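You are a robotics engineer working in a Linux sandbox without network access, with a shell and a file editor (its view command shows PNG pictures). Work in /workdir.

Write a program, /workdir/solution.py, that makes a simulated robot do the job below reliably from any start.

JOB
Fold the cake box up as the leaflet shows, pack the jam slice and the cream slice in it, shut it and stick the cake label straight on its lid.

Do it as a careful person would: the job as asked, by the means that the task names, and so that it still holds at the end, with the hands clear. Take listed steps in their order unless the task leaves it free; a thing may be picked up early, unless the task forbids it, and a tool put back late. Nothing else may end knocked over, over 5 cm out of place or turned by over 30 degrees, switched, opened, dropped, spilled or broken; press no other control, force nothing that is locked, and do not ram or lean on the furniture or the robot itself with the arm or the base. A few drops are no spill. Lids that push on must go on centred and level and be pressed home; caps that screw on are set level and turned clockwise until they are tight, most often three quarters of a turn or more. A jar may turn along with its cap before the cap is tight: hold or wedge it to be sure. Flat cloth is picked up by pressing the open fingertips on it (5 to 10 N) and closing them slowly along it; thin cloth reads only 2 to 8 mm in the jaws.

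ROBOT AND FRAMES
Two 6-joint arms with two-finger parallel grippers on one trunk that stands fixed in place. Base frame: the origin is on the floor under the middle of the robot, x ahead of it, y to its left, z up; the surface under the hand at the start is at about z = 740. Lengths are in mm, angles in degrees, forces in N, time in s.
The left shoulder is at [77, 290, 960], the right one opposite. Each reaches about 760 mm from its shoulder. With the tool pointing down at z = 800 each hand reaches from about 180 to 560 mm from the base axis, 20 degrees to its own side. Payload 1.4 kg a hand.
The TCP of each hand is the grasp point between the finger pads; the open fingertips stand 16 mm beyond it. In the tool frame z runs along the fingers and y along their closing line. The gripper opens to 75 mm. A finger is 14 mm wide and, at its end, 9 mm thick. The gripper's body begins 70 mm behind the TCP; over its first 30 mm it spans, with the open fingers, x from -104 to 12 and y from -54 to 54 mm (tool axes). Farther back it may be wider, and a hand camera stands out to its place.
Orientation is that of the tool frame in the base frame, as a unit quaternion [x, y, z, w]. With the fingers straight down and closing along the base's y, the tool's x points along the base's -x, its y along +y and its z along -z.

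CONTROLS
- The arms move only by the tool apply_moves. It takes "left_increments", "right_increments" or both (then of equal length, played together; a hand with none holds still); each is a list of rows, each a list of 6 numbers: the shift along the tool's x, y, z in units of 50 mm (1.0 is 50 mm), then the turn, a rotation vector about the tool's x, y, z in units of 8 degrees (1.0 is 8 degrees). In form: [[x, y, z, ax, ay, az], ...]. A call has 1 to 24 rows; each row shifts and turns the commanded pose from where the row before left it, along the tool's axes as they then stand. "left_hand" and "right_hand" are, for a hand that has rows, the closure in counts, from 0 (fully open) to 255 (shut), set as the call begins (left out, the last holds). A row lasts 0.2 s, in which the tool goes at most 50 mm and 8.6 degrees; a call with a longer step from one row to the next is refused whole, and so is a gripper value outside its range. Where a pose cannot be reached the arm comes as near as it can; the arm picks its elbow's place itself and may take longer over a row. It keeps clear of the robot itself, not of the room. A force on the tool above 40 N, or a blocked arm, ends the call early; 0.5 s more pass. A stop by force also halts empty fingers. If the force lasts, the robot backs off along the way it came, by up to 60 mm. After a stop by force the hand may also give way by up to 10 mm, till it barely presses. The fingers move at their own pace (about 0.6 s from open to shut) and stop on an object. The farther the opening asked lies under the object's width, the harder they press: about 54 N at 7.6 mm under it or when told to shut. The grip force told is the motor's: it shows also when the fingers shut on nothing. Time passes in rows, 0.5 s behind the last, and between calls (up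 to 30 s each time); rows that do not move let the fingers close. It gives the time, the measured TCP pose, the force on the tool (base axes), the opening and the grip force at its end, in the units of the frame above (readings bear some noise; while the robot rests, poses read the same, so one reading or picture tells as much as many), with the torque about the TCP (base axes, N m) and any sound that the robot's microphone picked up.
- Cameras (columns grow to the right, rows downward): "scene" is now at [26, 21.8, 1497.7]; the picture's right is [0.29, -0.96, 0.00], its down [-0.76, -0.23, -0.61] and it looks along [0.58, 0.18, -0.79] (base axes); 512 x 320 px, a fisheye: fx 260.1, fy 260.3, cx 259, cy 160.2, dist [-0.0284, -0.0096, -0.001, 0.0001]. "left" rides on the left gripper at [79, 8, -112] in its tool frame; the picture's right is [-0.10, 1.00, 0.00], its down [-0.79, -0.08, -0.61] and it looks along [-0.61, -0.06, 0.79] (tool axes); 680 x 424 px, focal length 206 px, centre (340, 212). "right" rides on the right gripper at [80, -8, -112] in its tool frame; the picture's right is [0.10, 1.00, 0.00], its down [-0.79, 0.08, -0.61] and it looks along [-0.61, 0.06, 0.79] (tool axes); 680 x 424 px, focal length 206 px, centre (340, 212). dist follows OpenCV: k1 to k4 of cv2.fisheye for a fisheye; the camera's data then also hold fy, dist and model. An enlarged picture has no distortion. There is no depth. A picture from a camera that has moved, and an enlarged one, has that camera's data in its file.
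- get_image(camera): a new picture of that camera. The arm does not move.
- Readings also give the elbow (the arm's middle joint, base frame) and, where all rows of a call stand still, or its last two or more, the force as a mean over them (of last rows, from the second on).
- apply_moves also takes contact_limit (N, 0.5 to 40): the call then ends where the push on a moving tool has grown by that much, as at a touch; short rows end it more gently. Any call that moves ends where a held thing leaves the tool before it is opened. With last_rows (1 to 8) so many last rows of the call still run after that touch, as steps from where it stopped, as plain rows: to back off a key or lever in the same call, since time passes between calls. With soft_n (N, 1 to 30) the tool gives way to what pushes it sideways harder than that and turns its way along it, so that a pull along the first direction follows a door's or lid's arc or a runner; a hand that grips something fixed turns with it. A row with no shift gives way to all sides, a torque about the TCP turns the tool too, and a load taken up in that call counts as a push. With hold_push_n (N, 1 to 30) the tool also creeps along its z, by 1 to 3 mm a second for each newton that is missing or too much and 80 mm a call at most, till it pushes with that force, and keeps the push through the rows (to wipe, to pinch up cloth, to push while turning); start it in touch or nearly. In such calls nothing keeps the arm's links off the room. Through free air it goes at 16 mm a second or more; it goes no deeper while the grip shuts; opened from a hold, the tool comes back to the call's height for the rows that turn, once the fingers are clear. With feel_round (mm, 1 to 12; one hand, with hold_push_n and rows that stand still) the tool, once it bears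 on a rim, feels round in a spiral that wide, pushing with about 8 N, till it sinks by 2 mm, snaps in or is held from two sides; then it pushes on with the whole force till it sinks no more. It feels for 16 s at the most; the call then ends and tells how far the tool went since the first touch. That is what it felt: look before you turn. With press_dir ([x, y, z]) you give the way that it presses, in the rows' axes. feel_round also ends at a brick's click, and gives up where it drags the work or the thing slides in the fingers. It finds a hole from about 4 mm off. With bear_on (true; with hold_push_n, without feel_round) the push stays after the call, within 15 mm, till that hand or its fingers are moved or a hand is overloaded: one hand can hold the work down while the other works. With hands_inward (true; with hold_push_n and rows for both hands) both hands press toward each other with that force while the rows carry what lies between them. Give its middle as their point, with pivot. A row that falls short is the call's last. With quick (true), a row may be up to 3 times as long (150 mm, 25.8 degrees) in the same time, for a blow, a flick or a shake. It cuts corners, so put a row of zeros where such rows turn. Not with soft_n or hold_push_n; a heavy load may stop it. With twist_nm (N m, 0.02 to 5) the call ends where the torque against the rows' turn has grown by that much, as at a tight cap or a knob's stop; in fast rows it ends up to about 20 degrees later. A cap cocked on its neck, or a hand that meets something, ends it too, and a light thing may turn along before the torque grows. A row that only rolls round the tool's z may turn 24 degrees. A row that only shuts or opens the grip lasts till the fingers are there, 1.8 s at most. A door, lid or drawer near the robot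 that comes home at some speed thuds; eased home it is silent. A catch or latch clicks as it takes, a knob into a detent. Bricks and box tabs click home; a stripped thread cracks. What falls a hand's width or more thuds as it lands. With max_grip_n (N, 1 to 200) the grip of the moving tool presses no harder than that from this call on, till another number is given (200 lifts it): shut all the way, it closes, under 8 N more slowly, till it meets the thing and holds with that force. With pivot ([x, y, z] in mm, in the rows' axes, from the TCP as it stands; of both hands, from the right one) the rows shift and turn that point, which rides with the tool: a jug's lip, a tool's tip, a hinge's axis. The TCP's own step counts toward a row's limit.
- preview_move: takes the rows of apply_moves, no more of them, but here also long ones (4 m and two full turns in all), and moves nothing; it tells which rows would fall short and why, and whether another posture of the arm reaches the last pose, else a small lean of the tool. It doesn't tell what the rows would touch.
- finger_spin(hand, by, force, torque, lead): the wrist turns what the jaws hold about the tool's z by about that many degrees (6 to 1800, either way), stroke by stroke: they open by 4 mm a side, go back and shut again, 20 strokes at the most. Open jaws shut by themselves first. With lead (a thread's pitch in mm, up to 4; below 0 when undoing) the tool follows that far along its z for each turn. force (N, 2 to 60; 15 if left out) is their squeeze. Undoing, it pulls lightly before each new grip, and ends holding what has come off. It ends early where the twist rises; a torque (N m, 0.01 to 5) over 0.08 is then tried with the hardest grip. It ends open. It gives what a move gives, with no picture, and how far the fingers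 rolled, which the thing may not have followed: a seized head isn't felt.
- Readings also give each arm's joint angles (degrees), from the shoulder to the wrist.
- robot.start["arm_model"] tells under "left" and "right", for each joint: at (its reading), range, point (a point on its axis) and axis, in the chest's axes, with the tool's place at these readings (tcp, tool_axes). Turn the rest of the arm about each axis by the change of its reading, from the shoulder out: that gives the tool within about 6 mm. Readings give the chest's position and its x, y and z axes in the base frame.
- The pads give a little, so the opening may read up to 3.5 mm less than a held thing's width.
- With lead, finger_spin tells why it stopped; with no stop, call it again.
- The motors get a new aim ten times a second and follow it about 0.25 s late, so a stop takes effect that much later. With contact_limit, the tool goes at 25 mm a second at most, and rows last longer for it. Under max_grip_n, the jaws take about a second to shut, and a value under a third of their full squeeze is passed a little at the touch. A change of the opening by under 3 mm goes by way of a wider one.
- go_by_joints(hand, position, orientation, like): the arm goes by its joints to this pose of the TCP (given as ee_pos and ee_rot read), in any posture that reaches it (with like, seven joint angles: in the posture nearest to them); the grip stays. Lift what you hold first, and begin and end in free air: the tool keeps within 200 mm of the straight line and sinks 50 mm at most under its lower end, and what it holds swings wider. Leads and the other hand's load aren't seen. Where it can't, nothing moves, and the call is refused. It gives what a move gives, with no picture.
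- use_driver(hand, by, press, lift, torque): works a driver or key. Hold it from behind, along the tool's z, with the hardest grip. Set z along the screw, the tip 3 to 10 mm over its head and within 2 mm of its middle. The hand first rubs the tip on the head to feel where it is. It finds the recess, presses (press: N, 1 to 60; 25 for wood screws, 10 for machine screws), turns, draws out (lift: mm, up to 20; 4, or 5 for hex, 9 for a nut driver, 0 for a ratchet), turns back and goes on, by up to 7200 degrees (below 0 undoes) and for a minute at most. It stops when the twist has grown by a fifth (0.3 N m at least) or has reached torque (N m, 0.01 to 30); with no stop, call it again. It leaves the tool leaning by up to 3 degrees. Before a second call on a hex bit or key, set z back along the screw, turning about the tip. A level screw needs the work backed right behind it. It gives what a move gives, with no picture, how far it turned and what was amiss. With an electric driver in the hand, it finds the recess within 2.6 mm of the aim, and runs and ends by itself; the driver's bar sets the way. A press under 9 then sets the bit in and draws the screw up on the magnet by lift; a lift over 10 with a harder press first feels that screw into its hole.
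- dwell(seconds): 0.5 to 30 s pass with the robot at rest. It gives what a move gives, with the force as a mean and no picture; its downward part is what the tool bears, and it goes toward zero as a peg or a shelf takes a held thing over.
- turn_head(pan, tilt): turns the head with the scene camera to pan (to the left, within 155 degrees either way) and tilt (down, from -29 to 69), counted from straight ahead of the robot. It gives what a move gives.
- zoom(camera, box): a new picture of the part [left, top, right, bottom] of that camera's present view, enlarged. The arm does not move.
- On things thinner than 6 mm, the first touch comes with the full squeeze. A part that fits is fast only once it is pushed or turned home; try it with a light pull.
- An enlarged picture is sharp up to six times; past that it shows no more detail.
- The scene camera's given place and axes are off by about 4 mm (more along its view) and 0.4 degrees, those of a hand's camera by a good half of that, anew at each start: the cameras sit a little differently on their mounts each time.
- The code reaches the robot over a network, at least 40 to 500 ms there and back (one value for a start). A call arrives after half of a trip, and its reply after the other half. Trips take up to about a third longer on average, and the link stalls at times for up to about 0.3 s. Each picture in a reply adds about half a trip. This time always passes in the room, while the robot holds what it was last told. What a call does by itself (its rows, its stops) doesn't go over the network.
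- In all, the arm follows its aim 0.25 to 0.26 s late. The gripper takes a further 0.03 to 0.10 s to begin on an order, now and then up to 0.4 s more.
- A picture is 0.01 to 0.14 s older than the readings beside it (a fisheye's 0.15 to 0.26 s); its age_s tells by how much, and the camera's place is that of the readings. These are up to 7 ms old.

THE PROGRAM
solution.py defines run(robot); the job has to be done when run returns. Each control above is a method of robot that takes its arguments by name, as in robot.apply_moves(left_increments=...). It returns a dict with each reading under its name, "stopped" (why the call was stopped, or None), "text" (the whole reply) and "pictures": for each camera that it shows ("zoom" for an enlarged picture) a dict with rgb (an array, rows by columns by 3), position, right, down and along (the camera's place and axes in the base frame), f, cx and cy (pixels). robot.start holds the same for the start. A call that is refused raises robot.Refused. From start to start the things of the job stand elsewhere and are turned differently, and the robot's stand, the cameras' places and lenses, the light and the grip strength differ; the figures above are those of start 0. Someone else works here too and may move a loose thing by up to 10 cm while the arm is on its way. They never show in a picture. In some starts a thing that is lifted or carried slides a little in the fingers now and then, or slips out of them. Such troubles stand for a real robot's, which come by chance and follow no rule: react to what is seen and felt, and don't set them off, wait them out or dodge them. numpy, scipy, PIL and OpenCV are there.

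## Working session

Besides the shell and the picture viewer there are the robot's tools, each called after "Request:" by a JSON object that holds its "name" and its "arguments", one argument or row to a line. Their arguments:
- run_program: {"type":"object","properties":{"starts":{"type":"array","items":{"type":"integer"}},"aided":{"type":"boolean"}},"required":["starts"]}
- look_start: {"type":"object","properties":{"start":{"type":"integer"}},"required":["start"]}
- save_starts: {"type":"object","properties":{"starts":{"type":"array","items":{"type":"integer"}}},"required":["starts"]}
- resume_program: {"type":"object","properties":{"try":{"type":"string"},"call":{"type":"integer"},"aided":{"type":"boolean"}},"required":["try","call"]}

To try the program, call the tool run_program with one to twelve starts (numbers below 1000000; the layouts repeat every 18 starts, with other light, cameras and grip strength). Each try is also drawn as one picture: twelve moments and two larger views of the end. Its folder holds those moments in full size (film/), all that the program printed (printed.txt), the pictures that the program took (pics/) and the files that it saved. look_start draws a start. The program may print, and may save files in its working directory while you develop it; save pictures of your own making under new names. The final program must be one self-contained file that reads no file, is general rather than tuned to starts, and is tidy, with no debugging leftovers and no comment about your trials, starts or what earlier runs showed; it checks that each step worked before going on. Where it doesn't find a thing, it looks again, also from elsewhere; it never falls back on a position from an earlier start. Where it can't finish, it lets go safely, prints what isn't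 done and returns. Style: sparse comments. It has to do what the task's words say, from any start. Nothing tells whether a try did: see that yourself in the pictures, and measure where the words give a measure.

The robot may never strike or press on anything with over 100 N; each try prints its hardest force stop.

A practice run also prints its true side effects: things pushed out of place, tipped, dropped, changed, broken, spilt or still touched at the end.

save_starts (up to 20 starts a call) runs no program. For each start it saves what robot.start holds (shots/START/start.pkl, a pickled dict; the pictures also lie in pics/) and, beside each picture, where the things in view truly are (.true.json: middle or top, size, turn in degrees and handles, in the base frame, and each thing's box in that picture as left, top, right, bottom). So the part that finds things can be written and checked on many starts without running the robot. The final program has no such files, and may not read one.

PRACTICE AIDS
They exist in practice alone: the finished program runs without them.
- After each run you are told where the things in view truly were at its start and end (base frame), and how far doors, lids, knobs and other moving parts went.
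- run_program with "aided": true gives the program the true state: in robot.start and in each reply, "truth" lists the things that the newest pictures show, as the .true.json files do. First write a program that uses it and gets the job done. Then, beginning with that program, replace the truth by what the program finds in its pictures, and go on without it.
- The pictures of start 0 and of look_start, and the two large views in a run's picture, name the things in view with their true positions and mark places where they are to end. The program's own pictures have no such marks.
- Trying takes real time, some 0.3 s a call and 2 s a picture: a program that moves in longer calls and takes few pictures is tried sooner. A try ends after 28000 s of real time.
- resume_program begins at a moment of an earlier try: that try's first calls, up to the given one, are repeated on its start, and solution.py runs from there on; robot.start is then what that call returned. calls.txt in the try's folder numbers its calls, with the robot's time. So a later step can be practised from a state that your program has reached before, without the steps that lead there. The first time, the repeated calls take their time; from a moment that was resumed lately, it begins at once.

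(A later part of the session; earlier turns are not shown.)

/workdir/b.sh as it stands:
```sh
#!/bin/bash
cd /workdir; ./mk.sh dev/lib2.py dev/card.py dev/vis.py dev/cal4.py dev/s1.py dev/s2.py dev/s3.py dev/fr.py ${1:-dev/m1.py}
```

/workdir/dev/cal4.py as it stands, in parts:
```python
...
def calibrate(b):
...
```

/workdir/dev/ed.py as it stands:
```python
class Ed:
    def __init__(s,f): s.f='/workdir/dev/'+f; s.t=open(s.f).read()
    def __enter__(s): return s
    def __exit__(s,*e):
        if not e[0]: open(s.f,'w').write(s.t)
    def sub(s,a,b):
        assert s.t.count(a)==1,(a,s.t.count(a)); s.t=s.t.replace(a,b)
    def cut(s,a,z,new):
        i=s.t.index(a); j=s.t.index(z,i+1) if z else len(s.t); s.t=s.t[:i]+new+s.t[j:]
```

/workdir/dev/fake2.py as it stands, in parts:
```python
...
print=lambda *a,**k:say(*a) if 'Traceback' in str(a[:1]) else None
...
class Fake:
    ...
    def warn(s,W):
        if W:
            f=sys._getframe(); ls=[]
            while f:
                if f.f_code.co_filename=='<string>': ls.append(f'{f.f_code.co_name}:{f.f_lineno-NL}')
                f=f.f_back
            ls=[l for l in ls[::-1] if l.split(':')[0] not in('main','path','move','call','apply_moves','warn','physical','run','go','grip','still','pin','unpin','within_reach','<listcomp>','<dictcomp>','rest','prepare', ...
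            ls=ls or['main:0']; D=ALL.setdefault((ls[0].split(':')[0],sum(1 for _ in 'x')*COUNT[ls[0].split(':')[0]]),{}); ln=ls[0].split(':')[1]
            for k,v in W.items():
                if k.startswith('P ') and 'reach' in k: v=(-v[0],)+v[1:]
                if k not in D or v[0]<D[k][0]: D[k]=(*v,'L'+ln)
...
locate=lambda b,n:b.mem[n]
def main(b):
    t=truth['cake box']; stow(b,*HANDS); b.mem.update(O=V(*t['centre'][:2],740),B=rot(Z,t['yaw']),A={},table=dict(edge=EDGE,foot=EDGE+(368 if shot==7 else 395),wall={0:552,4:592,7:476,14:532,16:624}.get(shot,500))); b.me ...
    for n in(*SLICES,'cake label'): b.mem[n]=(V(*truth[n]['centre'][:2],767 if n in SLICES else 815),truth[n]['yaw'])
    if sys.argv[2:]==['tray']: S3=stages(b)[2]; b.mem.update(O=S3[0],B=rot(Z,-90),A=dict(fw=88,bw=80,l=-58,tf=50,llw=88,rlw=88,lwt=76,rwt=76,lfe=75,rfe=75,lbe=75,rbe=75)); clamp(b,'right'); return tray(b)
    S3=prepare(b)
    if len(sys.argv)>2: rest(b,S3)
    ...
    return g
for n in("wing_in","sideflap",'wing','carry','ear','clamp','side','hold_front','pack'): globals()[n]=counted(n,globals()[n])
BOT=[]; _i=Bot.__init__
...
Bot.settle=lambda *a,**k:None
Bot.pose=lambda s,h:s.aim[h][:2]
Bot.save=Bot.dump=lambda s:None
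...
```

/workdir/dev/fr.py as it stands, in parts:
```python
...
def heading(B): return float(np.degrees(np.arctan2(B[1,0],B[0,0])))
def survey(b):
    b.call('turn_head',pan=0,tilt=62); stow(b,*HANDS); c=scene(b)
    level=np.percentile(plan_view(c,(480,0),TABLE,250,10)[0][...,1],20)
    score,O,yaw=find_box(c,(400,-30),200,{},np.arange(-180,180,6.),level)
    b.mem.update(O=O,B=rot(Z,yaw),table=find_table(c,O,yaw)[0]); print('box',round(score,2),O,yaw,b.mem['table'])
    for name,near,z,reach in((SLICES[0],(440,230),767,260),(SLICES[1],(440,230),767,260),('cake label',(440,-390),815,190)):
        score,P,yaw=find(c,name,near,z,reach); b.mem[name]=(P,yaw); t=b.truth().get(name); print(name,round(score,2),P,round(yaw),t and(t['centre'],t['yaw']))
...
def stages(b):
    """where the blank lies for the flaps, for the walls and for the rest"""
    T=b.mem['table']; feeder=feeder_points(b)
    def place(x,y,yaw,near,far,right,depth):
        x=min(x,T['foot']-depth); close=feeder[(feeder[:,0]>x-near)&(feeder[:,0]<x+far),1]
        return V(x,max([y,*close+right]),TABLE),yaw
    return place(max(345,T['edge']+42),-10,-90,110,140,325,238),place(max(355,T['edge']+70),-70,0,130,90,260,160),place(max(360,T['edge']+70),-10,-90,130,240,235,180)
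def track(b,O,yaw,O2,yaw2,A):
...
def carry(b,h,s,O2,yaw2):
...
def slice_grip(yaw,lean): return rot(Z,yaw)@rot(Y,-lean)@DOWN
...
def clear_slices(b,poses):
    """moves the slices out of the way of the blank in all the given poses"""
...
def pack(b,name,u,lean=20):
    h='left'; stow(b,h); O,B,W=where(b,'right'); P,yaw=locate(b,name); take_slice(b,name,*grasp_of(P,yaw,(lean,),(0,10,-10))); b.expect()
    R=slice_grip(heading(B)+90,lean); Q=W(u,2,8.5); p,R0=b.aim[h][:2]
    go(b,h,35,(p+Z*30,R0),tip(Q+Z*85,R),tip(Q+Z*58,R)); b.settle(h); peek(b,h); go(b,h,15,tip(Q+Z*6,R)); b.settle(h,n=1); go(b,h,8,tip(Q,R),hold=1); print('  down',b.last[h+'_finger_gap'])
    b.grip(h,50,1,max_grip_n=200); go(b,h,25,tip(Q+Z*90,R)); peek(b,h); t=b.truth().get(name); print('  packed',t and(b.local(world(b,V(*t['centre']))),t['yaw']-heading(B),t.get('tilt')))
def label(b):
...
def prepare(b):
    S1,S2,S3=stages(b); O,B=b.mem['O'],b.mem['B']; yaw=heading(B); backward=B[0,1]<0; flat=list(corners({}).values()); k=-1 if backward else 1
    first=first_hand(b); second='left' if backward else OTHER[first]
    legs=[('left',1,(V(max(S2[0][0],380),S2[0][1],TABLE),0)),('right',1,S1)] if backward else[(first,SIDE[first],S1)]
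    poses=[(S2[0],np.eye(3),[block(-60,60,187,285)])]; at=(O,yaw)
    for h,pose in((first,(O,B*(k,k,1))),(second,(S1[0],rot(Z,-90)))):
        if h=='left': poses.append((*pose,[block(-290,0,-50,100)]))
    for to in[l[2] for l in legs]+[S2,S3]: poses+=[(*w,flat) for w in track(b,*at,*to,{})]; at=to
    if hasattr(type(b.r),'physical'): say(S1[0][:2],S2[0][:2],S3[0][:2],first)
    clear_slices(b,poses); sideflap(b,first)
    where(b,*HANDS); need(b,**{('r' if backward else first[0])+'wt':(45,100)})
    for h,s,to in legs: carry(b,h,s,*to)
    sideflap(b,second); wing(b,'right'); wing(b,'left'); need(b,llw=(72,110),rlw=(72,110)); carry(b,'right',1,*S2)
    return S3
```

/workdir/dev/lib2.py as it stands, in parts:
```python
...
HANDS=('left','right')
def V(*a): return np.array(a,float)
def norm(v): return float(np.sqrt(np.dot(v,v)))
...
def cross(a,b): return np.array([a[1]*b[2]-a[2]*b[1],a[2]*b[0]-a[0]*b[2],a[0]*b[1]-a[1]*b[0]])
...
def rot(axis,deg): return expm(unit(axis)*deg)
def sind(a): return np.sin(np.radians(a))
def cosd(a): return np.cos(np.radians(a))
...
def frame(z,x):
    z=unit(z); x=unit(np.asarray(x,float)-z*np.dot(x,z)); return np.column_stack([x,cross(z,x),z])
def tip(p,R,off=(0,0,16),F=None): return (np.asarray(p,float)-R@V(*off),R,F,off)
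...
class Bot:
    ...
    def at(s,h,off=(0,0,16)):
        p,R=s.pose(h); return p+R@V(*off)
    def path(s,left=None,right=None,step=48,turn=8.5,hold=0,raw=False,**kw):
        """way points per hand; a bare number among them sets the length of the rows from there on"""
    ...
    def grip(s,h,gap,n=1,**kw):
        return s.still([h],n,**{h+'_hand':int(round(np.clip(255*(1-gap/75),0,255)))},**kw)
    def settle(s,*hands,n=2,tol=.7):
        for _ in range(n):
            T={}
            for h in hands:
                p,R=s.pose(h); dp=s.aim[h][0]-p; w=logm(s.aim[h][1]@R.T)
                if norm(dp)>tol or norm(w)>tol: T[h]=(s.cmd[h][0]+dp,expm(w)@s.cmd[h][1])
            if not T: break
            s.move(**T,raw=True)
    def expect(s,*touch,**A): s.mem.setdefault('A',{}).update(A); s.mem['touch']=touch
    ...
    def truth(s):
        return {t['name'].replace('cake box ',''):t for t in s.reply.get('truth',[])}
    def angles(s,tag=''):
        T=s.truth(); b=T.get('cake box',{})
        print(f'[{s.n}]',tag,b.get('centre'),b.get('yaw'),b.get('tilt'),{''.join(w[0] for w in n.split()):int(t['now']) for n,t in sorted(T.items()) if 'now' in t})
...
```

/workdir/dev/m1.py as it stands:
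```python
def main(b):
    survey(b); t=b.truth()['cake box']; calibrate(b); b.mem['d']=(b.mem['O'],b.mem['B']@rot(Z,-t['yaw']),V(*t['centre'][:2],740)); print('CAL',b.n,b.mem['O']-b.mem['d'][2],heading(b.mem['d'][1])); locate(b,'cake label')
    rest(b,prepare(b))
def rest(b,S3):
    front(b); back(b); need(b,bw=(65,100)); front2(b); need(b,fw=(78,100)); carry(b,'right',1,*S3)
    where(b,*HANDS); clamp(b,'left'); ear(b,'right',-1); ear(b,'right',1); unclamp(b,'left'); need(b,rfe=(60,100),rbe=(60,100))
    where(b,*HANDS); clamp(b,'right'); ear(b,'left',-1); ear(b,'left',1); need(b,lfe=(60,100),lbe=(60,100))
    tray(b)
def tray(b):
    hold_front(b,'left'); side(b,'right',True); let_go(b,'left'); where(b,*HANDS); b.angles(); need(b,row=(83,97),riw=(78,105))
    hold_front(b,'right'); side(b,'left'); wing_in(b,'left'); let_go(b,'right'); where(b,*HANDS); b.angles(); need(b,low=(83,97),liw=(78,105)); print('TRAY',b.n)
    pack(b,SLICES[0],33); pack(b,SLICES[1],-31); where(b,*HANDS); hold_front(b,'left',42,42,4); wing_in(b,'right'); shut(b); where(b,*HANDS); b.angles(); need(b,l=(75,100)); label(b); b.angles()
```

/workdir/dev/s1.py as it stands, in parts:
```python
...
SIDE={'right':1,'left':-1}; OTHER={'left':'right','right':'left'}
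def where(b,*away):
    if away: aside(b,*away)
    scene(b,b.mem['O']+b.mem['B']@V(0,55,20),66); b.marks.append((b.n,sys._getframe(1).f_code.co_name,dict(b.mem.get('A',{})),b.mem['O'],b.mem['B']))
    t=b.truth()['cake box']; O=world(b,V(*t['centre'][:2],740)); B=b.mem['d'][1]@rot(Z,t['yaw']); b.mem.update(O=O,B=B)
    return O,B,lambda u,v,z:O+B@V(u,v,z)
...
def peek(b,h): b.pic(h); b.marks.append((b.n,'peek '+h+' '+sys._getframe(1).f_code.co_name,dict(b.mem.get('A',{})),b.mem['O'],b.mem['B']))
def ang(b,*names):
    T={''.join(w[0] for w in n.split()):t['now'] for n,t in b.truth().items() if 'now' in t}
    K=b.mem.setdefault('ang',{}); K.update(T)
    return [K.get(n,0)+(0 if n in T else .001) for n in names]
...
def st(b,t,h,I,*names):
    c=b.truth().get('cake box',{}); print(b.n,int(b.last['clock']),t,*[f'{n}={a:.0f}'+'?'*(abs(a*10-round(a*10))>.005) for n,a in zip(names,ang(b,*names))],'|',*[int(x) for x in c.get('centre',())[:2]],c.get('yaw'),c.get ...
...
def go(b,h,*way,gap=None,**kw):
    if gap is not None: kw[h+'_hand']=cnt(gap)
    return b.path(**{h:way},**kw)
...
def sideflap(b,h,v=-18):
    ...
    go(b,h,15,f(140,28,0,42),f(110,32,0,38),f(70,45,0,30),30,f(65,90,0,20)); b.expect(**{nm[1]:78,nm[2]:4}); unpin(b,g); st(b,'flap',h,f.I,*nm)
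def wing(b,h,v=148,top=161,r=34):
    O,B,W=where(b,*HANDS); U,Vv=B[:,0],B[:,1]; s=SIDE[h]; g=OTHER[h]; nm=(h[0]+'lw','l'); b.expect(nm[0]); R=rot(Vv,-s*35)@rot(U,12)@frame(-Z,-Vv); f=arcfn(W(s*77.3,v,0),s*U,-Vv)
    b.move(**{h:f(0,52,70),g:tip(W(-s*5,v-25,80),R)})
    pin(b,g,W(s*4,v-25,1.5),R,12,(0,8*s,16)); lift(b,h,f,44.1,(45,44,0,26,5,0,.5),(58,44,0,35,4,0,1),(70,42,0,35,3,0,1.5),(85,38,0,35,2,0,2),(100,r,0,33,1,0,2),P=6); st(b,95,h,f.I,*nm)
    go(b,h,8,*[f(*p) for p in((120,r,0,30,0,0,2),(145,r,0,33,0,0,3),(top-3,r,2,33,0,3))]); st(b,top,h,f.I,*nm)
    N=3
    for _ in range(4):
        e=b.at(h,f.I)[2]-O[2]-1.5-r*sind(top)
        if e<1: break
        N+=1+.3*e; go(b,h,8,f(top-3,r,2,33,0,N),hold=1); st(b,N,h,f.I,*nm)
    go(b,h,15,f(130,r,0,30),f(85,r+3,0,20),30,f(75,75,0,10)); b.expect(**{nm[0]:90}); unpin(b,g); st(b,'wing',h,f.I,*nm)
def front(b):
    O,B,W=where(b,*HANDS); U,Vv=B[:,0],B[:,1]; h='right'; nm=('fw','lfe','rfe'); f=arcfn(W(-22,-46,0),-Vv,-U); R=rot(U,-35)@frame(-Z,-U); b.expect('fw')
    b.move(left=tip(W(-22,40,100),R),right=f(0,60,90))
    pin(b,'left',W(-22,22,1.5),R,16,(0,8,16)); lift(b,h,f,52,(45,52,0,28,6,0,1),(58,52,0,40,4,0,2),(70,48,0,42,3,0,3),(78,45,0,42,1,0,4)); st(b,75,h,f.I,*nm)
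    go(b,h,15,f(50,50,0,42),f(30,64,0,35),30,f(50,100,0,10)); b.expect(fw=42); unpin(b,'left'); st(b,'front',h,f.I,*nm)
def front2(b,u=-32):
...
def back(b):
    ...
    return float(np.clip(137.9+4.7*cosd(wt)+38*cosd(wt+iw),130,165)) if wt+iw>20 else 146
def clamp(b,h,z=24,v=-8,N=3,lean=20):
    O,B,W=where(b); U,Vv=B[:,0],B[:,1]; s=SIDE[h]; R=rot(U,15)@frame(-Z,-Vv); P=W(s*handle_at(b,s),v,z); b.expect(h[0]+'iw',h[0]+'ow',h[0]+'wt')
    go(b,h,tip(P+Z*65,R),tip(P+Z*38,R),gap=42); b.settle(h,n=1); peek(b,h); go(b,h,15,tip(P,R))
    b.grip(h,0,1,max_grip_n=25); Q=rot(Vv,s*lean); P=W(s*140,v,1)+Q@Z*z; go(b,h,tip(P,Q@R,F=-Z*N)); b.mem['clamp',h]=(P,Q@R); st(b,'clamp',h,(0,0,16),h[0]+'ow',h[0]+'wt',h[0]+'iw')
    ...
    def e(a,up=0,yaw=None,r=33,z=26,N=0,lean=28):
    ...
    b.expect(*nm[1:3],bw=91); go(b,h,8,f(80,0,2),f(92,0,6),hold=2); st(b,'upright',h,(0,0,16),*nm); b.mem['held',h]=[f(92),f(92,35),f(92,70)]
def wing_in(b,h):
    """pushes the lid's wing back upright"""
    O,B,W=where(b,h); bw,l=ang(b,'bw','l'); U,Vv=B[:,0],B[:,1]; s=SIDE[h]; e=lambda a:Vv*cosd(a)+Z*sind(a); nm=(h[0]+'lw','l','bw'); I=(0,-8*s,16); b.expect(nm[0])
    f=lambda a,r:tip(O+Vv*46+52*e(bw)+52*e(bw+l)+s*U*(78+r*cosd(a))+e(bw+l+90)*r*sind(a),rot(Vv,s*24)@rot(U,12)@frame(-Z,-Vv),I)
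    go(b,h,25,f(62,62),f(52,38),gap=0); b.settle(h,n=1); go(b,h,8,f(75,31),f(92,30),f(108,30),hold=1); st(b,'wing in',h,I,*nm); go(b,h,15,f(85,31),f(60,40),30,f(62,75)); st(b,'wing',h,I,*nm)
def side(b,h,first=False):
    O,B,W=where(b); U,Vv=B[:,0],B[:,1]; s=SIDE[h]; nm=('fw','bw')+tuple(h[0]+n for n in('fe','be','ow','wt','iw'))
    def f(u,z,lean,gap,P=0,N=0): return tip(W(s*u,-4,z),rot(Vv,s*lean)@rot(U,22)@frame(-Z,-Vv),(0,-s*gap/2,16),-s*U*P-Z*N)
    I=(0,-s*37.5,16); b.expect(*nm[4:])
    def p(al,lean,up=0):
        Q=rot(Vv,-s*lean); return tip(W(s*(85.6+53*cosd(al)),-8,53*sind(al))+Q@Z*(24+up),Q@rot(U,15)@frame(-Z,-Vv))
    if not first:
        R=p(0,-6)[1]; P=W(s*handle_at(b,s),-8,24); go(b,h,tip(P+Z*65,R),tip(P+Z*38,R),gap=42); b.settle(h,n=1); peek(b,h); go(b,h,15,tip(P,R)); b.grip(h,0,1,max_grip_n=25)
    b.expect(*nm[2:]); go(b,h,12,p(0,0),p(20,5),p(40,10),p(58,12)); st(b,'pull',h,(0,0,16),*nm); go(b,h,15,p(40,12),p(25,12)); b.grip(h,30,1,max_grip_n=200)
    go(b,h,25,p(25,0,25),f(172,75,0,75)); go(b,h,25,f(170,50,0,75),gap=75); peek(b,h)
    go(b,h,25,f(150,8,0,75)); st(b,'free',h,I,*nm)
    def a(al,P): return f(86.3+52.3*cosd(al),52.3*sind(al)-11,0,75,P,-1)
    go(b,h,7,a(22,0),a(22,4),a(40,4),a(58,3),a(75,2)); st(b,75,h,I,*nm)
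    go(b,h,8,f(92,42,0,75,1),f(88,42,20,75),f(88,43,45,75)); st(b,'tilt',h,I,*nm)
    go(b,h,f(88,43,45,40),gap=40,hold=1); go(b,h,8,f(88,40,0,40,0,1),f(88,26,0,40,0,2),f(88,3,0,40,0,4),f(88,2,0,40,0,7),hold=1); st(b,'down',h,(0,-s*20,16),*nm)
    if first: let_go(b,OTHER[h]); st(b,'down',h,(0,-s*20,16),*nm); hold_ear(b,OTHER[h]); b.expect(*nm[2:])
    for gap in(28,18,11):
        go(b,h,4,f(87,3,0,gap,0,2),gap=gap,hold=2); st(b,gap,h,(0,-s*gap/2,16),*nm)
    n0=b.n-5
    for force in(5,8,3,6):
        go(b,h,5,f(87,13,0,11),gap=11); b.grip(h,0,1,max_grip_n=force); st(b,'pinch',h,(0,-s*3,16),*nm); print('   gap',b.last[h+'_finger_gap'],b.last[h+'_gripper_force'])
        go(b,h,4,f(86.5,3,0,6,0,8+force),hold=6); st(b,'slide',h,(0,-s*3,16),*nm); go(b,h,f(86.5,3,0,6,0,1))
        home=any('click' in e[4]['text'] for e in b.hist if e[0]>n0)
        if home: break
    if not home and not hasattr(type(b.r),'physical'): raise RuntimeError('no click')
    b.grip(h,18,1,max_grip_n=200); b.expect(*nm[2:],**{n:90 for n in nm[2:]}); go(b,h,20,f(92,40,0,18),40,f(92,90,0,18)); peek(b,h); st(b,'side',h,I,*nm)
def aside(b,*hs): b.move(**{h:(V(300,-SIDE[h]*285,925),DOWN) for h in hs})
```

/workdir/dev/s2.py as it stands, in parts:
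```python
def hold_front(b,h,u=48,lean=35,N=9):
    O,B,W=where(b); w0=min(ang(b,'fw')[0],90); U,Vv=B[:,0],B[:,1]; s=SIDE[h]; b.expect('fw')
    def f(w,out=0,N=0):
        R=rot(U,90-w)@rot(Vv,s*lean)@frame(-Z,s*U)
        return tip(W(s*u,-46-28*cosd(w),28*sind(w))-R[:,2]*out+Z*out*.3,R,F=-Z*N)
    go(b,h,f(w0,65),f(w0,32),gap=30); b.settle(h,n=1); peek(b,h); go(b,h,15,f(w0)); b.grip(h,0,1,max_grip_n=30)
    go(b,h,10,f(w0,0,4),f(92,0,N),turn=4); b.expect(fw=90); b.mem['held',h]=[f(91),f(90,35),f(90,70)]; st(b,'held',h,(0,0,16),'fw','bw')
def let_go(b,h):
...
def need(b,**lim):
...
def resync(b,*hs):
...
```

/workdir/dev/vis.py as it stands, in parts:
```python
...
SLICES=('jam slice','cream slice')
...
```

```bash
cd /workdir
cp dev/s1.py dev/s1_080.py; cp dev/s3.py dev/s3_080.py
cat > /tmp/e.py <<'E'
import sys; sys.path.insert(0,'dev')
from ed import Ed
with Ed('s1.py') as e:
    e.cut('def clamp(','def wing_in(','''def finger_depth(R,n,height):
    """how far the shut fingers stand out from their tip's middle along n, up to this height above it"""
    P=V(*[(x,y*(8+.3*d),-d) for d in range(0,50,3) for x in(7.5,-7.5-.84*d) for y in(1,-1)])@R.T
    return (P[P[:,2]<height]@n).max()
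def ear(b,h,t):
    O,B,W=where(b); U,Vv=B[:,0],B[:,1]; s=SIDE[h]; nm=('fw',h[0]+'fe') if t<0 else('bw',h[0]+'be',h[0]+'lw','l'); I=(0,0,16); w,a0=ang(b,*nm[:2]); Q=rot(U,t*(w-90)); b.expect(**{nm[0]:w,nm[1]:a0})
    def f(a,roll,lean,z,F=0,r=28,up=0):
        o=Q@(s*U*cosd(a)-t*Vv*sind(a)); n=Q@(-s*U*sind(a)-t*Vv*cosd(a)); x=s*U*sind(roll)-Vv*cosd(roll); R=rot(cross(Z,x),lean)@frame(-Z,x)
        return tip(W(s*83.3,t*46,.7)+o*r+Q@Z*z-n*(.8+finger_depth(R,n,43-z))-R[:,2]*up,R,F=n*F)
    if t<0: first=(a0-18,55,5,24); way=((a0+5,55,10,24,.5),(0,55,24,24,1),(30,50,28,24,1.5),(60,35,25,24,1.5),(90,15,15,22,1.7),(120,5,5,20,1.7),(148,0,0,20,2),(174,0,-3,20,3)); off=((150,0,0,20),(115,5,5,20),(80,15,12,24),(62,20,12,26))
    else: first=(a0-18,105,30,25); way=((a0+5,100,30,25,.5),(10,80,28,25,1),(40,50,28,24,1.5),(68,22,28,20,1.5),(95,0,30,15,1.7),(122,0,33,12,1.7),(148,0,35,11,2),(174,0,36,11,3)); off=((150,0,35,11),(115,0,33,13),(80,0,30,20),(62,10,28,24))
    go(b,h,f(*first,up=70),f(*first,up=32),gap=0); b.settle(h,n=1); peek(b,h); go(b,h,15,f(*first)); b.expect(*nm[:2]); st(b,'at',h,I,*nm)
    go(b,h,12,*[f(*p) for p in way[:5]]); st(b,90,h,I,*nm); go(b,h,10,*[f(*p) for p in way[5:]],hold=1); st(b,170,h,I,*nm)
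    go(b,h,15,*[f(*p) for p in off]); b.expect(*nm[:2],**{nm[1]:88}); go(b,h,25,f(*off[-1],up=60)); peek(b,h); st(b,'ear',h,I,*nm)
def hold_ear(b,h,w0,a0,a=-10):
    """stands the back wall upright by the ear at the free end"""
    O,B=b.mem['O'],b.mem['B']; U,Vv=B[:,0],B[:,1]; s=SIDE[h]; nm=('fw','bw',h[0]+'be',h[0]+'lw'); b.expect(bw=w0,**{nm[2]:a0}); o=lambda a:s*U*cosd(a)-Vv*sind(a)
    def f(w,at=a,up=0,N=0):
        R=rot(U,max(w-90,(w-90)*.4))@rot(cross(Z,o(a)),33)@frame(-Z,o(a))
        return tip(O+B@V(s*83.3,46,.7)+rot(U,w-90)@(o(at)*29+Z*22)-R[:,2]*up,R,F=-Z*N)
    go(b,h,f(w0,a0,70),f(w0,a0,35),gap=36); b.settle(h,n=1); peek(b,h); go(b,h,15,f(w0,a0)); b.expect(*nm[1:3]); go(b,h,f(w0+3),gap=14); b.grip(h,0,1,max_grip_n=45); st(b,'ear held',h,(0,0,16),*nm)
    b.expect(*nm[1:3],bw=91); go(b,h,6,f(82,a,0,5),f(97,a,0,9),turn=4,hold=2); st(b,'upright',h,(0,0,16),*nm); b.mem['held',h]=[f(90),f(88,a,35),f(88,a,70)]
''')
    e.sub('''    if not first:
        R=p(0,-6)[1];''','''    w0,a0=ang(b,'bw',OTHER[h][0]+'be')
    if True:
        R=p(0,-6)[1];''')
    e.sub('''    if first: let_go(b,OTHER[h]); st(b,'down',h,(0,-s*20,16),*nm); hold_ear(b,OTHER[h]); b.expect(*nm[2:])
''','')
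    e.sub('''st(b,gap,h,(0,-s*gap/2,16),*nm)
''','''st(b,gap,h,(0,-s*gap/2,16),*nm)
        if first and gap==18: let_go(b,OTHER[h]); aside(b,OTHER[h]); where(b); hold_ear(b,OTHER[h],*ang(b,'bw',OTHER[h][0]+'be')); b.expect(*nm[2:]); st(b,gap,h,(0,-s*gap/2,16),*nm)
''')
    e.sub("    n0=b.n-5\n","")
    e.sub("    for gap in(28,18,11):","    n0=b.n\n    for gap in(28,18,11):")
    e.sub("top=161,r=34","top=173,r=34")
    e.sub("(top-3,r,2,33,0,3))","(163,r,2,33,0,4))")
    e.sub("    N=3\n    for _ in range(4):","    N=4\n    for _ in range(3):")
    e.sub("N+=1+.3*e; go(b,h,8,f(top-3,r,2,33,0,N),hold=1)","N+=1.5+.3*e; go(b,h,8,f(167,r,2,33,0,N),hold=1)")
with Ed('s2.py') as e:
    e.sub("u=48,lean=35,N=9)","u=48,lean=35,N=9,w=92)")
    e.sub("f(92,0,N),turn=4); b.expect(fw=90); b.mem['held',h]=[f(91),f(90,35),f(90,70)]","f(w,0,N),turn=4); b.expect(fw=w-2); b.mem['held',h]=[f(w-1),f(w-2,35),f(w-2,70)]")
with Ed('fr.py') as e:
    e.sub("place(max(345,T['edge']+42),","place(max(315,T['edge']+14),")
    e.sub("clear_slices(b,poses); sideflap(b,first)","clear_slices(b,poses); sideflap(b,first,-18 if O[0]>345 else 18)")
    e.sub("sideflap(b,second);","sideflap(b,second,18);")
    e.sub("go(b,h,35,(p+Z*30,R0),tip(Q+Z*85,R),tip(Q+Z*58,R)); b.settle(h); peek(b,h);","""go(b,h,35,(p+Z*30,R0),tip(W(-190,-8,95),R),tip(Q+Z*80,R))
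    O,B,W=where(b); R=slice_grip(heading(B)+90,lean); Q=W(u,2,8.5); go(b,h,35,tip(Q+Z*80,R),tip(Q+Z*58,R)); b.settle(h); peek(b,h);""")
open('dev/s3.py','w').write('''def follow(b,h,way,bias,free,**kw):
    """goes through the way points and makes up, in the directions free, for what the load holds the fingers back"""
    for w in way:
        for _ in range(3):
            go(b,h,8,(w[0]+bias,*w[1:]),turn=5,**kw); miss=free@(w[0]+w[1]@w[3]-b.at(h,w[3])); bias=np.clip(bias+.7*miss,-25,25)
            if norm(miss)<2: break
    return bias
def shut(b,h='right',u=50,T=114,r=28):
    O,B,W=where(b,h); bw,l,t0=ang(b,'bw','l','tf'); th0=bw+l; U,Vv=B[:,0],B[:,1]; s=SIDE[h]; I=(0,0,16); nm=('fw','bw','l','tf','llw','rlw'); e=lambda a:Vv*cosd(a)+Z*sind(a); H=W(s*u,46,.7)+52*e(87)
    tool=lambda lean,side=15:rot(U,lean)@rot(Vv,s*side)@frame(-Z,s*U); y=np.sign(tool(0)[:,1]@Vv); G=40; free=np.eye(3)-np.outer(U,U)
    def edge(th,t,lean,P=0,shift=0): return tip(H+89.6*e(th)+46.4*e(th+t)+shift,tool(lean),(0,-y*(G/2+11.5),5),-P*e(th))
    def push(th,t,lean,P,N=0):
        outer=8*(th+t<180+lean)
        return tip(H+89.6*e(th)+(r+outer)*e(th+t)-.75*e(th+t+90),tool(lean),(0,-y*(G/2+outer),16),-P*e(th)-Z*N)
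    def press(th,G,lean,N,up=0): return tip(H+(89.6-r)*e(th)-.75*e(th+90)+Z*up,tool(lean),(0,y*G/2,16),-Z*N)
    b.expect('tf','l'); d=52*(e(bw)-e(87)); go(b,h,edge(th0,t0,28,0,d+Vv*14+Z*35),30,edge(th0,t0,28,0,d+Vv*14),gap=G); b.settle(h,n=1); peek(b,h); bias=np.zeros(3)
    mix=lambda k:(th0+(58-th0)*k,t0+(88-t0)*k)
    for w in(edge(th0+2,t0+2,28,1,d),edge(*mix(.35),28,2),edge(*mix(.7),24,3),push(58,88,16,4),push(68,100,8,4.5),push(78,108,2,5)):
        bias=follow(b,h,[w],bias,free); st(b,('push',np.round(B.T@bias)[1:]),h,I,*nm)
    b.expect(l=-10,tf=108); let_go(b,OTHER[h]); aside(b,OTHER[h]); b.expect('tf','l'); where(b)
    for w in(push(90,T-2,-4,5),push(101,T,-8,5),push(112,T,-10,5)):
        bias=follow(b,h,[w],bias,free); st(b,('push',np.round(B.T@bias)[1:]),h,I,*nm)
    G=2*r*cosd(T/2)+1.8; follow(b,h,[push(113,T,-10,5)],bias,free,gap=G); st(b,'wedge',h,I,*nm); b.expect('tf','l','llw','rlw'); where(b)
    def wedge(th,N): return tip(H+89.6*e(th)+r/2*(e(th+T)-e(th)),tool(min(th+T/2-180,30)),F=-Z*N)
    grid=np.arange(105,170.); heights=[-(89.6*sind(a)+r/2*(sind(a+T)-sind(a))) for a in grid]; th,N=113,5
    for _ in range(12):
        aim=min(th+9,159); go(b,h,6,wedge(aim,N),turn=6,hold=1); th=float(np.interp(H[2]-b.at(h)[2],heights,grid)); b.expect('tf','l','llw','rlw',l=th-90,tf=T); st(b,(round(aim),round(th),N),h,I,*nm)
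        if th>155: break
        N=np.clip(N+.3*(aim-2-th),4,18)
    where(b); N=min(N,8)
    for th,lean,G in((159,20,G+6),(160,8,52),(162,0,62)):
        go(b,h,6,press(th,G,lean,N),gap=G,turn=5); st(b,(th,lean),h,I,*nm)
    b.expect('tf','l',l=88,tf=90)
    for th,N in((172,N),(180,N+2),(181,14)):
        go(b,h,6,press(th,G,-5,N),hold=2); st(b,(th,N),h,I,*nm)
    go(b,h,6,press(180,G,-5,0),press(180,G,-5,0,12),30,press(180,G,-5,0,70)); st(b,'shut',h,I,*nm)
''')
open('dev/m1.py','w').write('''def main(b):
    survey(b); t=b.truth()['cake box']; calibrate(b); b.mem['d']=(b.mem['O'],b.mem['B']@rot(Z,-t['yaw']),V(*t['centre'][:2],740)); print('CAL',b.n,b.mem['O']-b.mem['d'][2],heading(b.mem['d'][1])); locate(b,'cake label')
    rest(b,prepare(b))
def rest(b,S3):
    front(b); back(b); need(b,bw=(65,100)); front2(b); need(b,fw=(78,100)); carry(b,'right',1,*S3)
    tray(b)
def tray(b):
    where(b,*HANDS); hold_front(b,'left'); ear(b,'right',-1); ear(b,'right',1); need(b,rfe=(70,110),rbe=(70,110)); aside(b,'right')
    side(b,'right',True); let_go(b,'left'); where(b,*HANDS); b.angles(); need(b,row=(83,97),riw=(78,105))
    hold_front(b,'right'); ear(b,'left',-1); ear(b,'left',1); need(b,lfe=(70,110),lbe=(70,110)); aside(b,'left')
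    side(b,'left'); wing_in(b,'left'); let_go(b,'right'); where(b,*HANDS); b.angles(); need(b,low=(83,97),liw=(78,105)); print('TRAY',b.n)
    pack(b,SLICES[0],33); pack(b,SLICES[1],-31); where(b,*HANDS); hold_front(b,'left',42,42,4,87); wing_in(b,'right'); shut(b); where(b,*HANDS); b.angles(); need(b,l=(75,100)); label(b); b.angles()
''')
with Ed('fake2.py') as e:
    e.sub("A=dict(fw=88,bw=80,l=-58,tf=50,llw=88,rlw=88,lwt=76,rwt=76,lfe=75,rfe=75,lbe=75,rbe=75)); clamp(b,'right'); return tray(b)","A=dict(fw=88,bw=76,l=-58,tf=50,llw=90,rlw=90,lwt=76,rwt=76,lfe=-38,rfe=-38,lbe=-22,rbe=-22)); return tray(b)")
    e.sub("'rest','prepare','where','g')","'rest','prepare','where','g','tray')")
    e.sub("'ear','clamp',","'ear',")
    e.sub("Bot.pose=lambda s,h:s.aim[h][:2]","Bot.pose=lambda s,h:s.aim[h][:2]")
E
python3 /tmp/e.py && ./b.sh && time python3 dev/fake2.py 3 tray; grep -h "jam slice" runs/080_start11/log.txt | head
```

```text
Traceback (most recent call last):
  File "<string>", line 171, in run
  File "/workdir/dev/fake2.py", line 92, in main
    if sys.argv[2:]==['tray']: S3=stages(b)[2]; b.mem.update(O=S3[0],B=rot(Z,-90),A=dict(fw=88,bw=76,l=-58,tf=50,llw=90,rlw=90,lwt=76,rwt=76,lfe=-38,rfe=-38,lbe=-22,rbe=-22)); return tray(b)
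                                                                                                                                                                                       ~~~~^^^
  File "<string>", line 684, in tray
  File "/workdir/dev/fake2.py", line 97, in g
    def g(*a,**k): COUNT[n]+=1; return f(*a,**k)
                                       ~^^^^^^^^
  File "<string>", line 644, in pack
TypeError: Value after * must be an iterable, not NoneType

ear 1 | P arms 2,0,body,body,L467;
ear 2 | r>rlw -2,up48,0,L467; r>l -2,up36,0,L467;
ear 3 | P arms 2,0,body,body,L467; l>llw -5,up92,0,L468;
ear 4 | l>llw -2,up72,0,L467; l>l -2,up48,0,L467; l>tf -4,up92,0,L467; l>lfe -2,up29,0,L468;
dry run done
jam slice 0.69 [462.7 186.5 767. ] -116 ([464.0, 190.0, 753.0], -115.0)
  jam slice 0.82 [-1.9 -1.1  0. ] -0.1
  close jam slice 0.4 [-1.2  1.7  0. ] 1.9
  took jam slice -115.05103162541423 0 41.6
  jam slice 0.82 [-0.6 -1.2  0. ] 0.2
  close jam slice 0.74 [-1.3  1.8  0. ] -0.2
  took jam slice -0.051031625414225346 20 41.7
real	0m46.480s
user	0m46.081s
sys	0m0.228s
```

```bash
cd /workdir; cat > /tmp/e.py <<'E'
import sys; sys.path.insert(0,'dev')
from ed import Ed
with Ed('s1.py') as e:
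    e.cut("    if t<0: first=","    go(b,h,f(*first,up=70)","""    if t<0: first=(a0-18,55,8,24); way=((a0+5,55,12,24,.5),(0,55,24,24,1),(30,50,28,24,1.5),(60,35,25,24,1.5),(90,15,20,24,1.7),(120,5,15,24,1.7),(148,0,7,24,2),(174,0,-1,24,3)); off=((150,0,7,24),(115,5,15,24),(80,15,20,24),(62,20,20,26))
    else: first=(a0-15,118,33,25,0,33); way=((a0+5,108,33,25,.5,31),(10,80,30,25,1,30),(40,50,28,24,1.5),(68,22,28,20,1.5),(95,0,30,15,1.7),(122,0,33,12,1.7),(148,0,35,11,2),(174,0,36,11,3)); off=((150,0,35,11),(115,0,33,13),(80,0,30,20),(62,10,28,24))
""")
    e.sub("go(b,h,f(*first,up=70),f(*first,up=32),gap=0)","go(b,h,*[f(62,40,28,24,up=95)]*(t>0),f(*first,up=70),f(*first,up=32),gap=0)")
with Ed('m1.py') as e:
    e.sub("hold_front(b,'left');","hold_front(b,'left',50,41);"); e.sub("hold_front(b,'right');","hold_front(b,'right',50,41);")
with Ed('fake2.py') as e:
    e.sub("rbe=-22)); return","rbe=-22)); b.mem.update({SLICES[0]:(V(520,300,767),0),SLICES[1]:(V(400,330,767),0)}); return")
E
python3 /tmp/e.py && ./b.sh && (python3 dev/fake2.py 3 tray > /tmp/o1 2>&1 & python3 dev/fake2.py 1 tray > /tmp/o2 2>&1; wait; cat /tmp/o1 /tmp/o2); grep -n "" solution.py | sed -n '467,468p' | cut -c1-60
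```

```text
hold_front 1 | l>lfe 2,up40,0,L517;
ear 2 | r>l 1,up36,0,L467; r>rlw -2,up68,0,L467;
side 1 | l>lfe 1,up40,0,L502;
hold_front 2 | r>rwt -1,up40,1,L517; r>riw -1,up40,1,L517; r>rfe 1,up40,1,L517;
ear 3 | l>llw -5,up92,2,L468;
ear 4 | l>l 2,up44,0,L467; l>tf 1,up92,0,L467; l>llw -2,up60,0,L467; l>lfe -2,up29,0,L468;
let_go 0 | r>rfe 1,up40,0,L519; r>rwt -1,up40,0,L519; r>riw -1,up40,0,L519;
label 0 | P right feeder 0,0,fing,L652;
dry run done
hold_front 1 | l>lfe 2,up40,0,L517;
ear 2 | r>l 1,up36,0,L467; r>rlw -2,up68,0,L467;
side 1 | l>lfe 1,up40,0,L502;
hold_front 2 | r>rwt -1,up40,1,L517; r>riw -1,up40,1,L517; r>rfe 1,up40,1,L517;
ear 3 | l>llw -5,up92,2,L468;
ear 4 | l>l 2,up44,0,L467; l>tf 1,up92,0,L467; l>llw -2,up60,0,L467; l>lfe -2,up29,0,L468;
let_go 0 | r>rfe 1,up40,0,L519; r>rwt -1,up40,0,L519; r>riw -1,up40,0,L519;
label 0 | P right feeder 0,0,fing,L652;
dry run done
467:    go(b,h,*[f(62,40,28,24,up=95)]*(t>0),f(*first,up=70)
468:    go(b,h,12,*[f(*p) for p in way[:5]]); st(b,90,h,I,*n
```

```bash
cd /workdir; cat > /tmp/e.py <<'E'
import sys; sys.path.insert(0,'dev')
from ed import Ed
with Ed('s1.py') as e:
    e.sub("(120,5,15,24,1.7),(148,0,7,24,2),(174,0,-1,24,3)); off=((150,0,7,24),(115,5,15,24)","(120,12,15,25,1.7),(148,14,8,27,2),(175,16,3,27,3)); off=((150,14,8,27),(115,12,15,25)")
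    e.sub("first=(a0-15,118,33,25,0,33); way=((a0+5,108,33,25,.5,31)","first=(a0-13,112,36,25,0,35); way=((a0+5,104,35,25,.5,33)")
with Ed('m1.py') as e:
    e.sub("hold_front(b,'left',50,41); ear(b,'right',-1); ear(b,'right',1);","hold_front(b,'left',47,39); ear(b,'right',1); ear(b,'right',-1);"); e.sub("hold_front(b,'right',50,41); ear(b,'left',-1); ear(b,'left',1);","hold_front(b,'right',44,39); ear(b,'left',1); ear(b,'left',-1);")
with Ed('s1.py') as e:
    e.sub("*[f(62,40,28,24,up=95)]*(t>0),","")
    e.sub("b.expect(*nm[1:3],bw=91); go(b,h,6,f(82","b.expect(*nm[1:3],bw=86); go(b,h,6,f(82")
E
python3 /tmp/e.py && ./b.sh && (python3 dev/fake2.py 3 tray > /tmp/o1 2>&1 & python3 dev/fake2.py 1 > /tmp/o2 2>&1; wait; cat /tmp/o1 /tmp/o2)
```

```text
ear 1 | r>rlw 0,up72,0,L467;
label 0 | P right feeder 0,0,fing,L652;
dry run done
[330. -10.] [386. -70.] [386. -10.] left
jam slice [411. 244. 767.] 110 grip -70 0 to [400. 330. 747.] 0 room 115
dry run done
```

```bash
cd /workdir; (for s in 5 11 2 15; do python3 dev/fake2.py $s; done > /tmp/o3 2>&1 &) 
```

```text
(no output)
```

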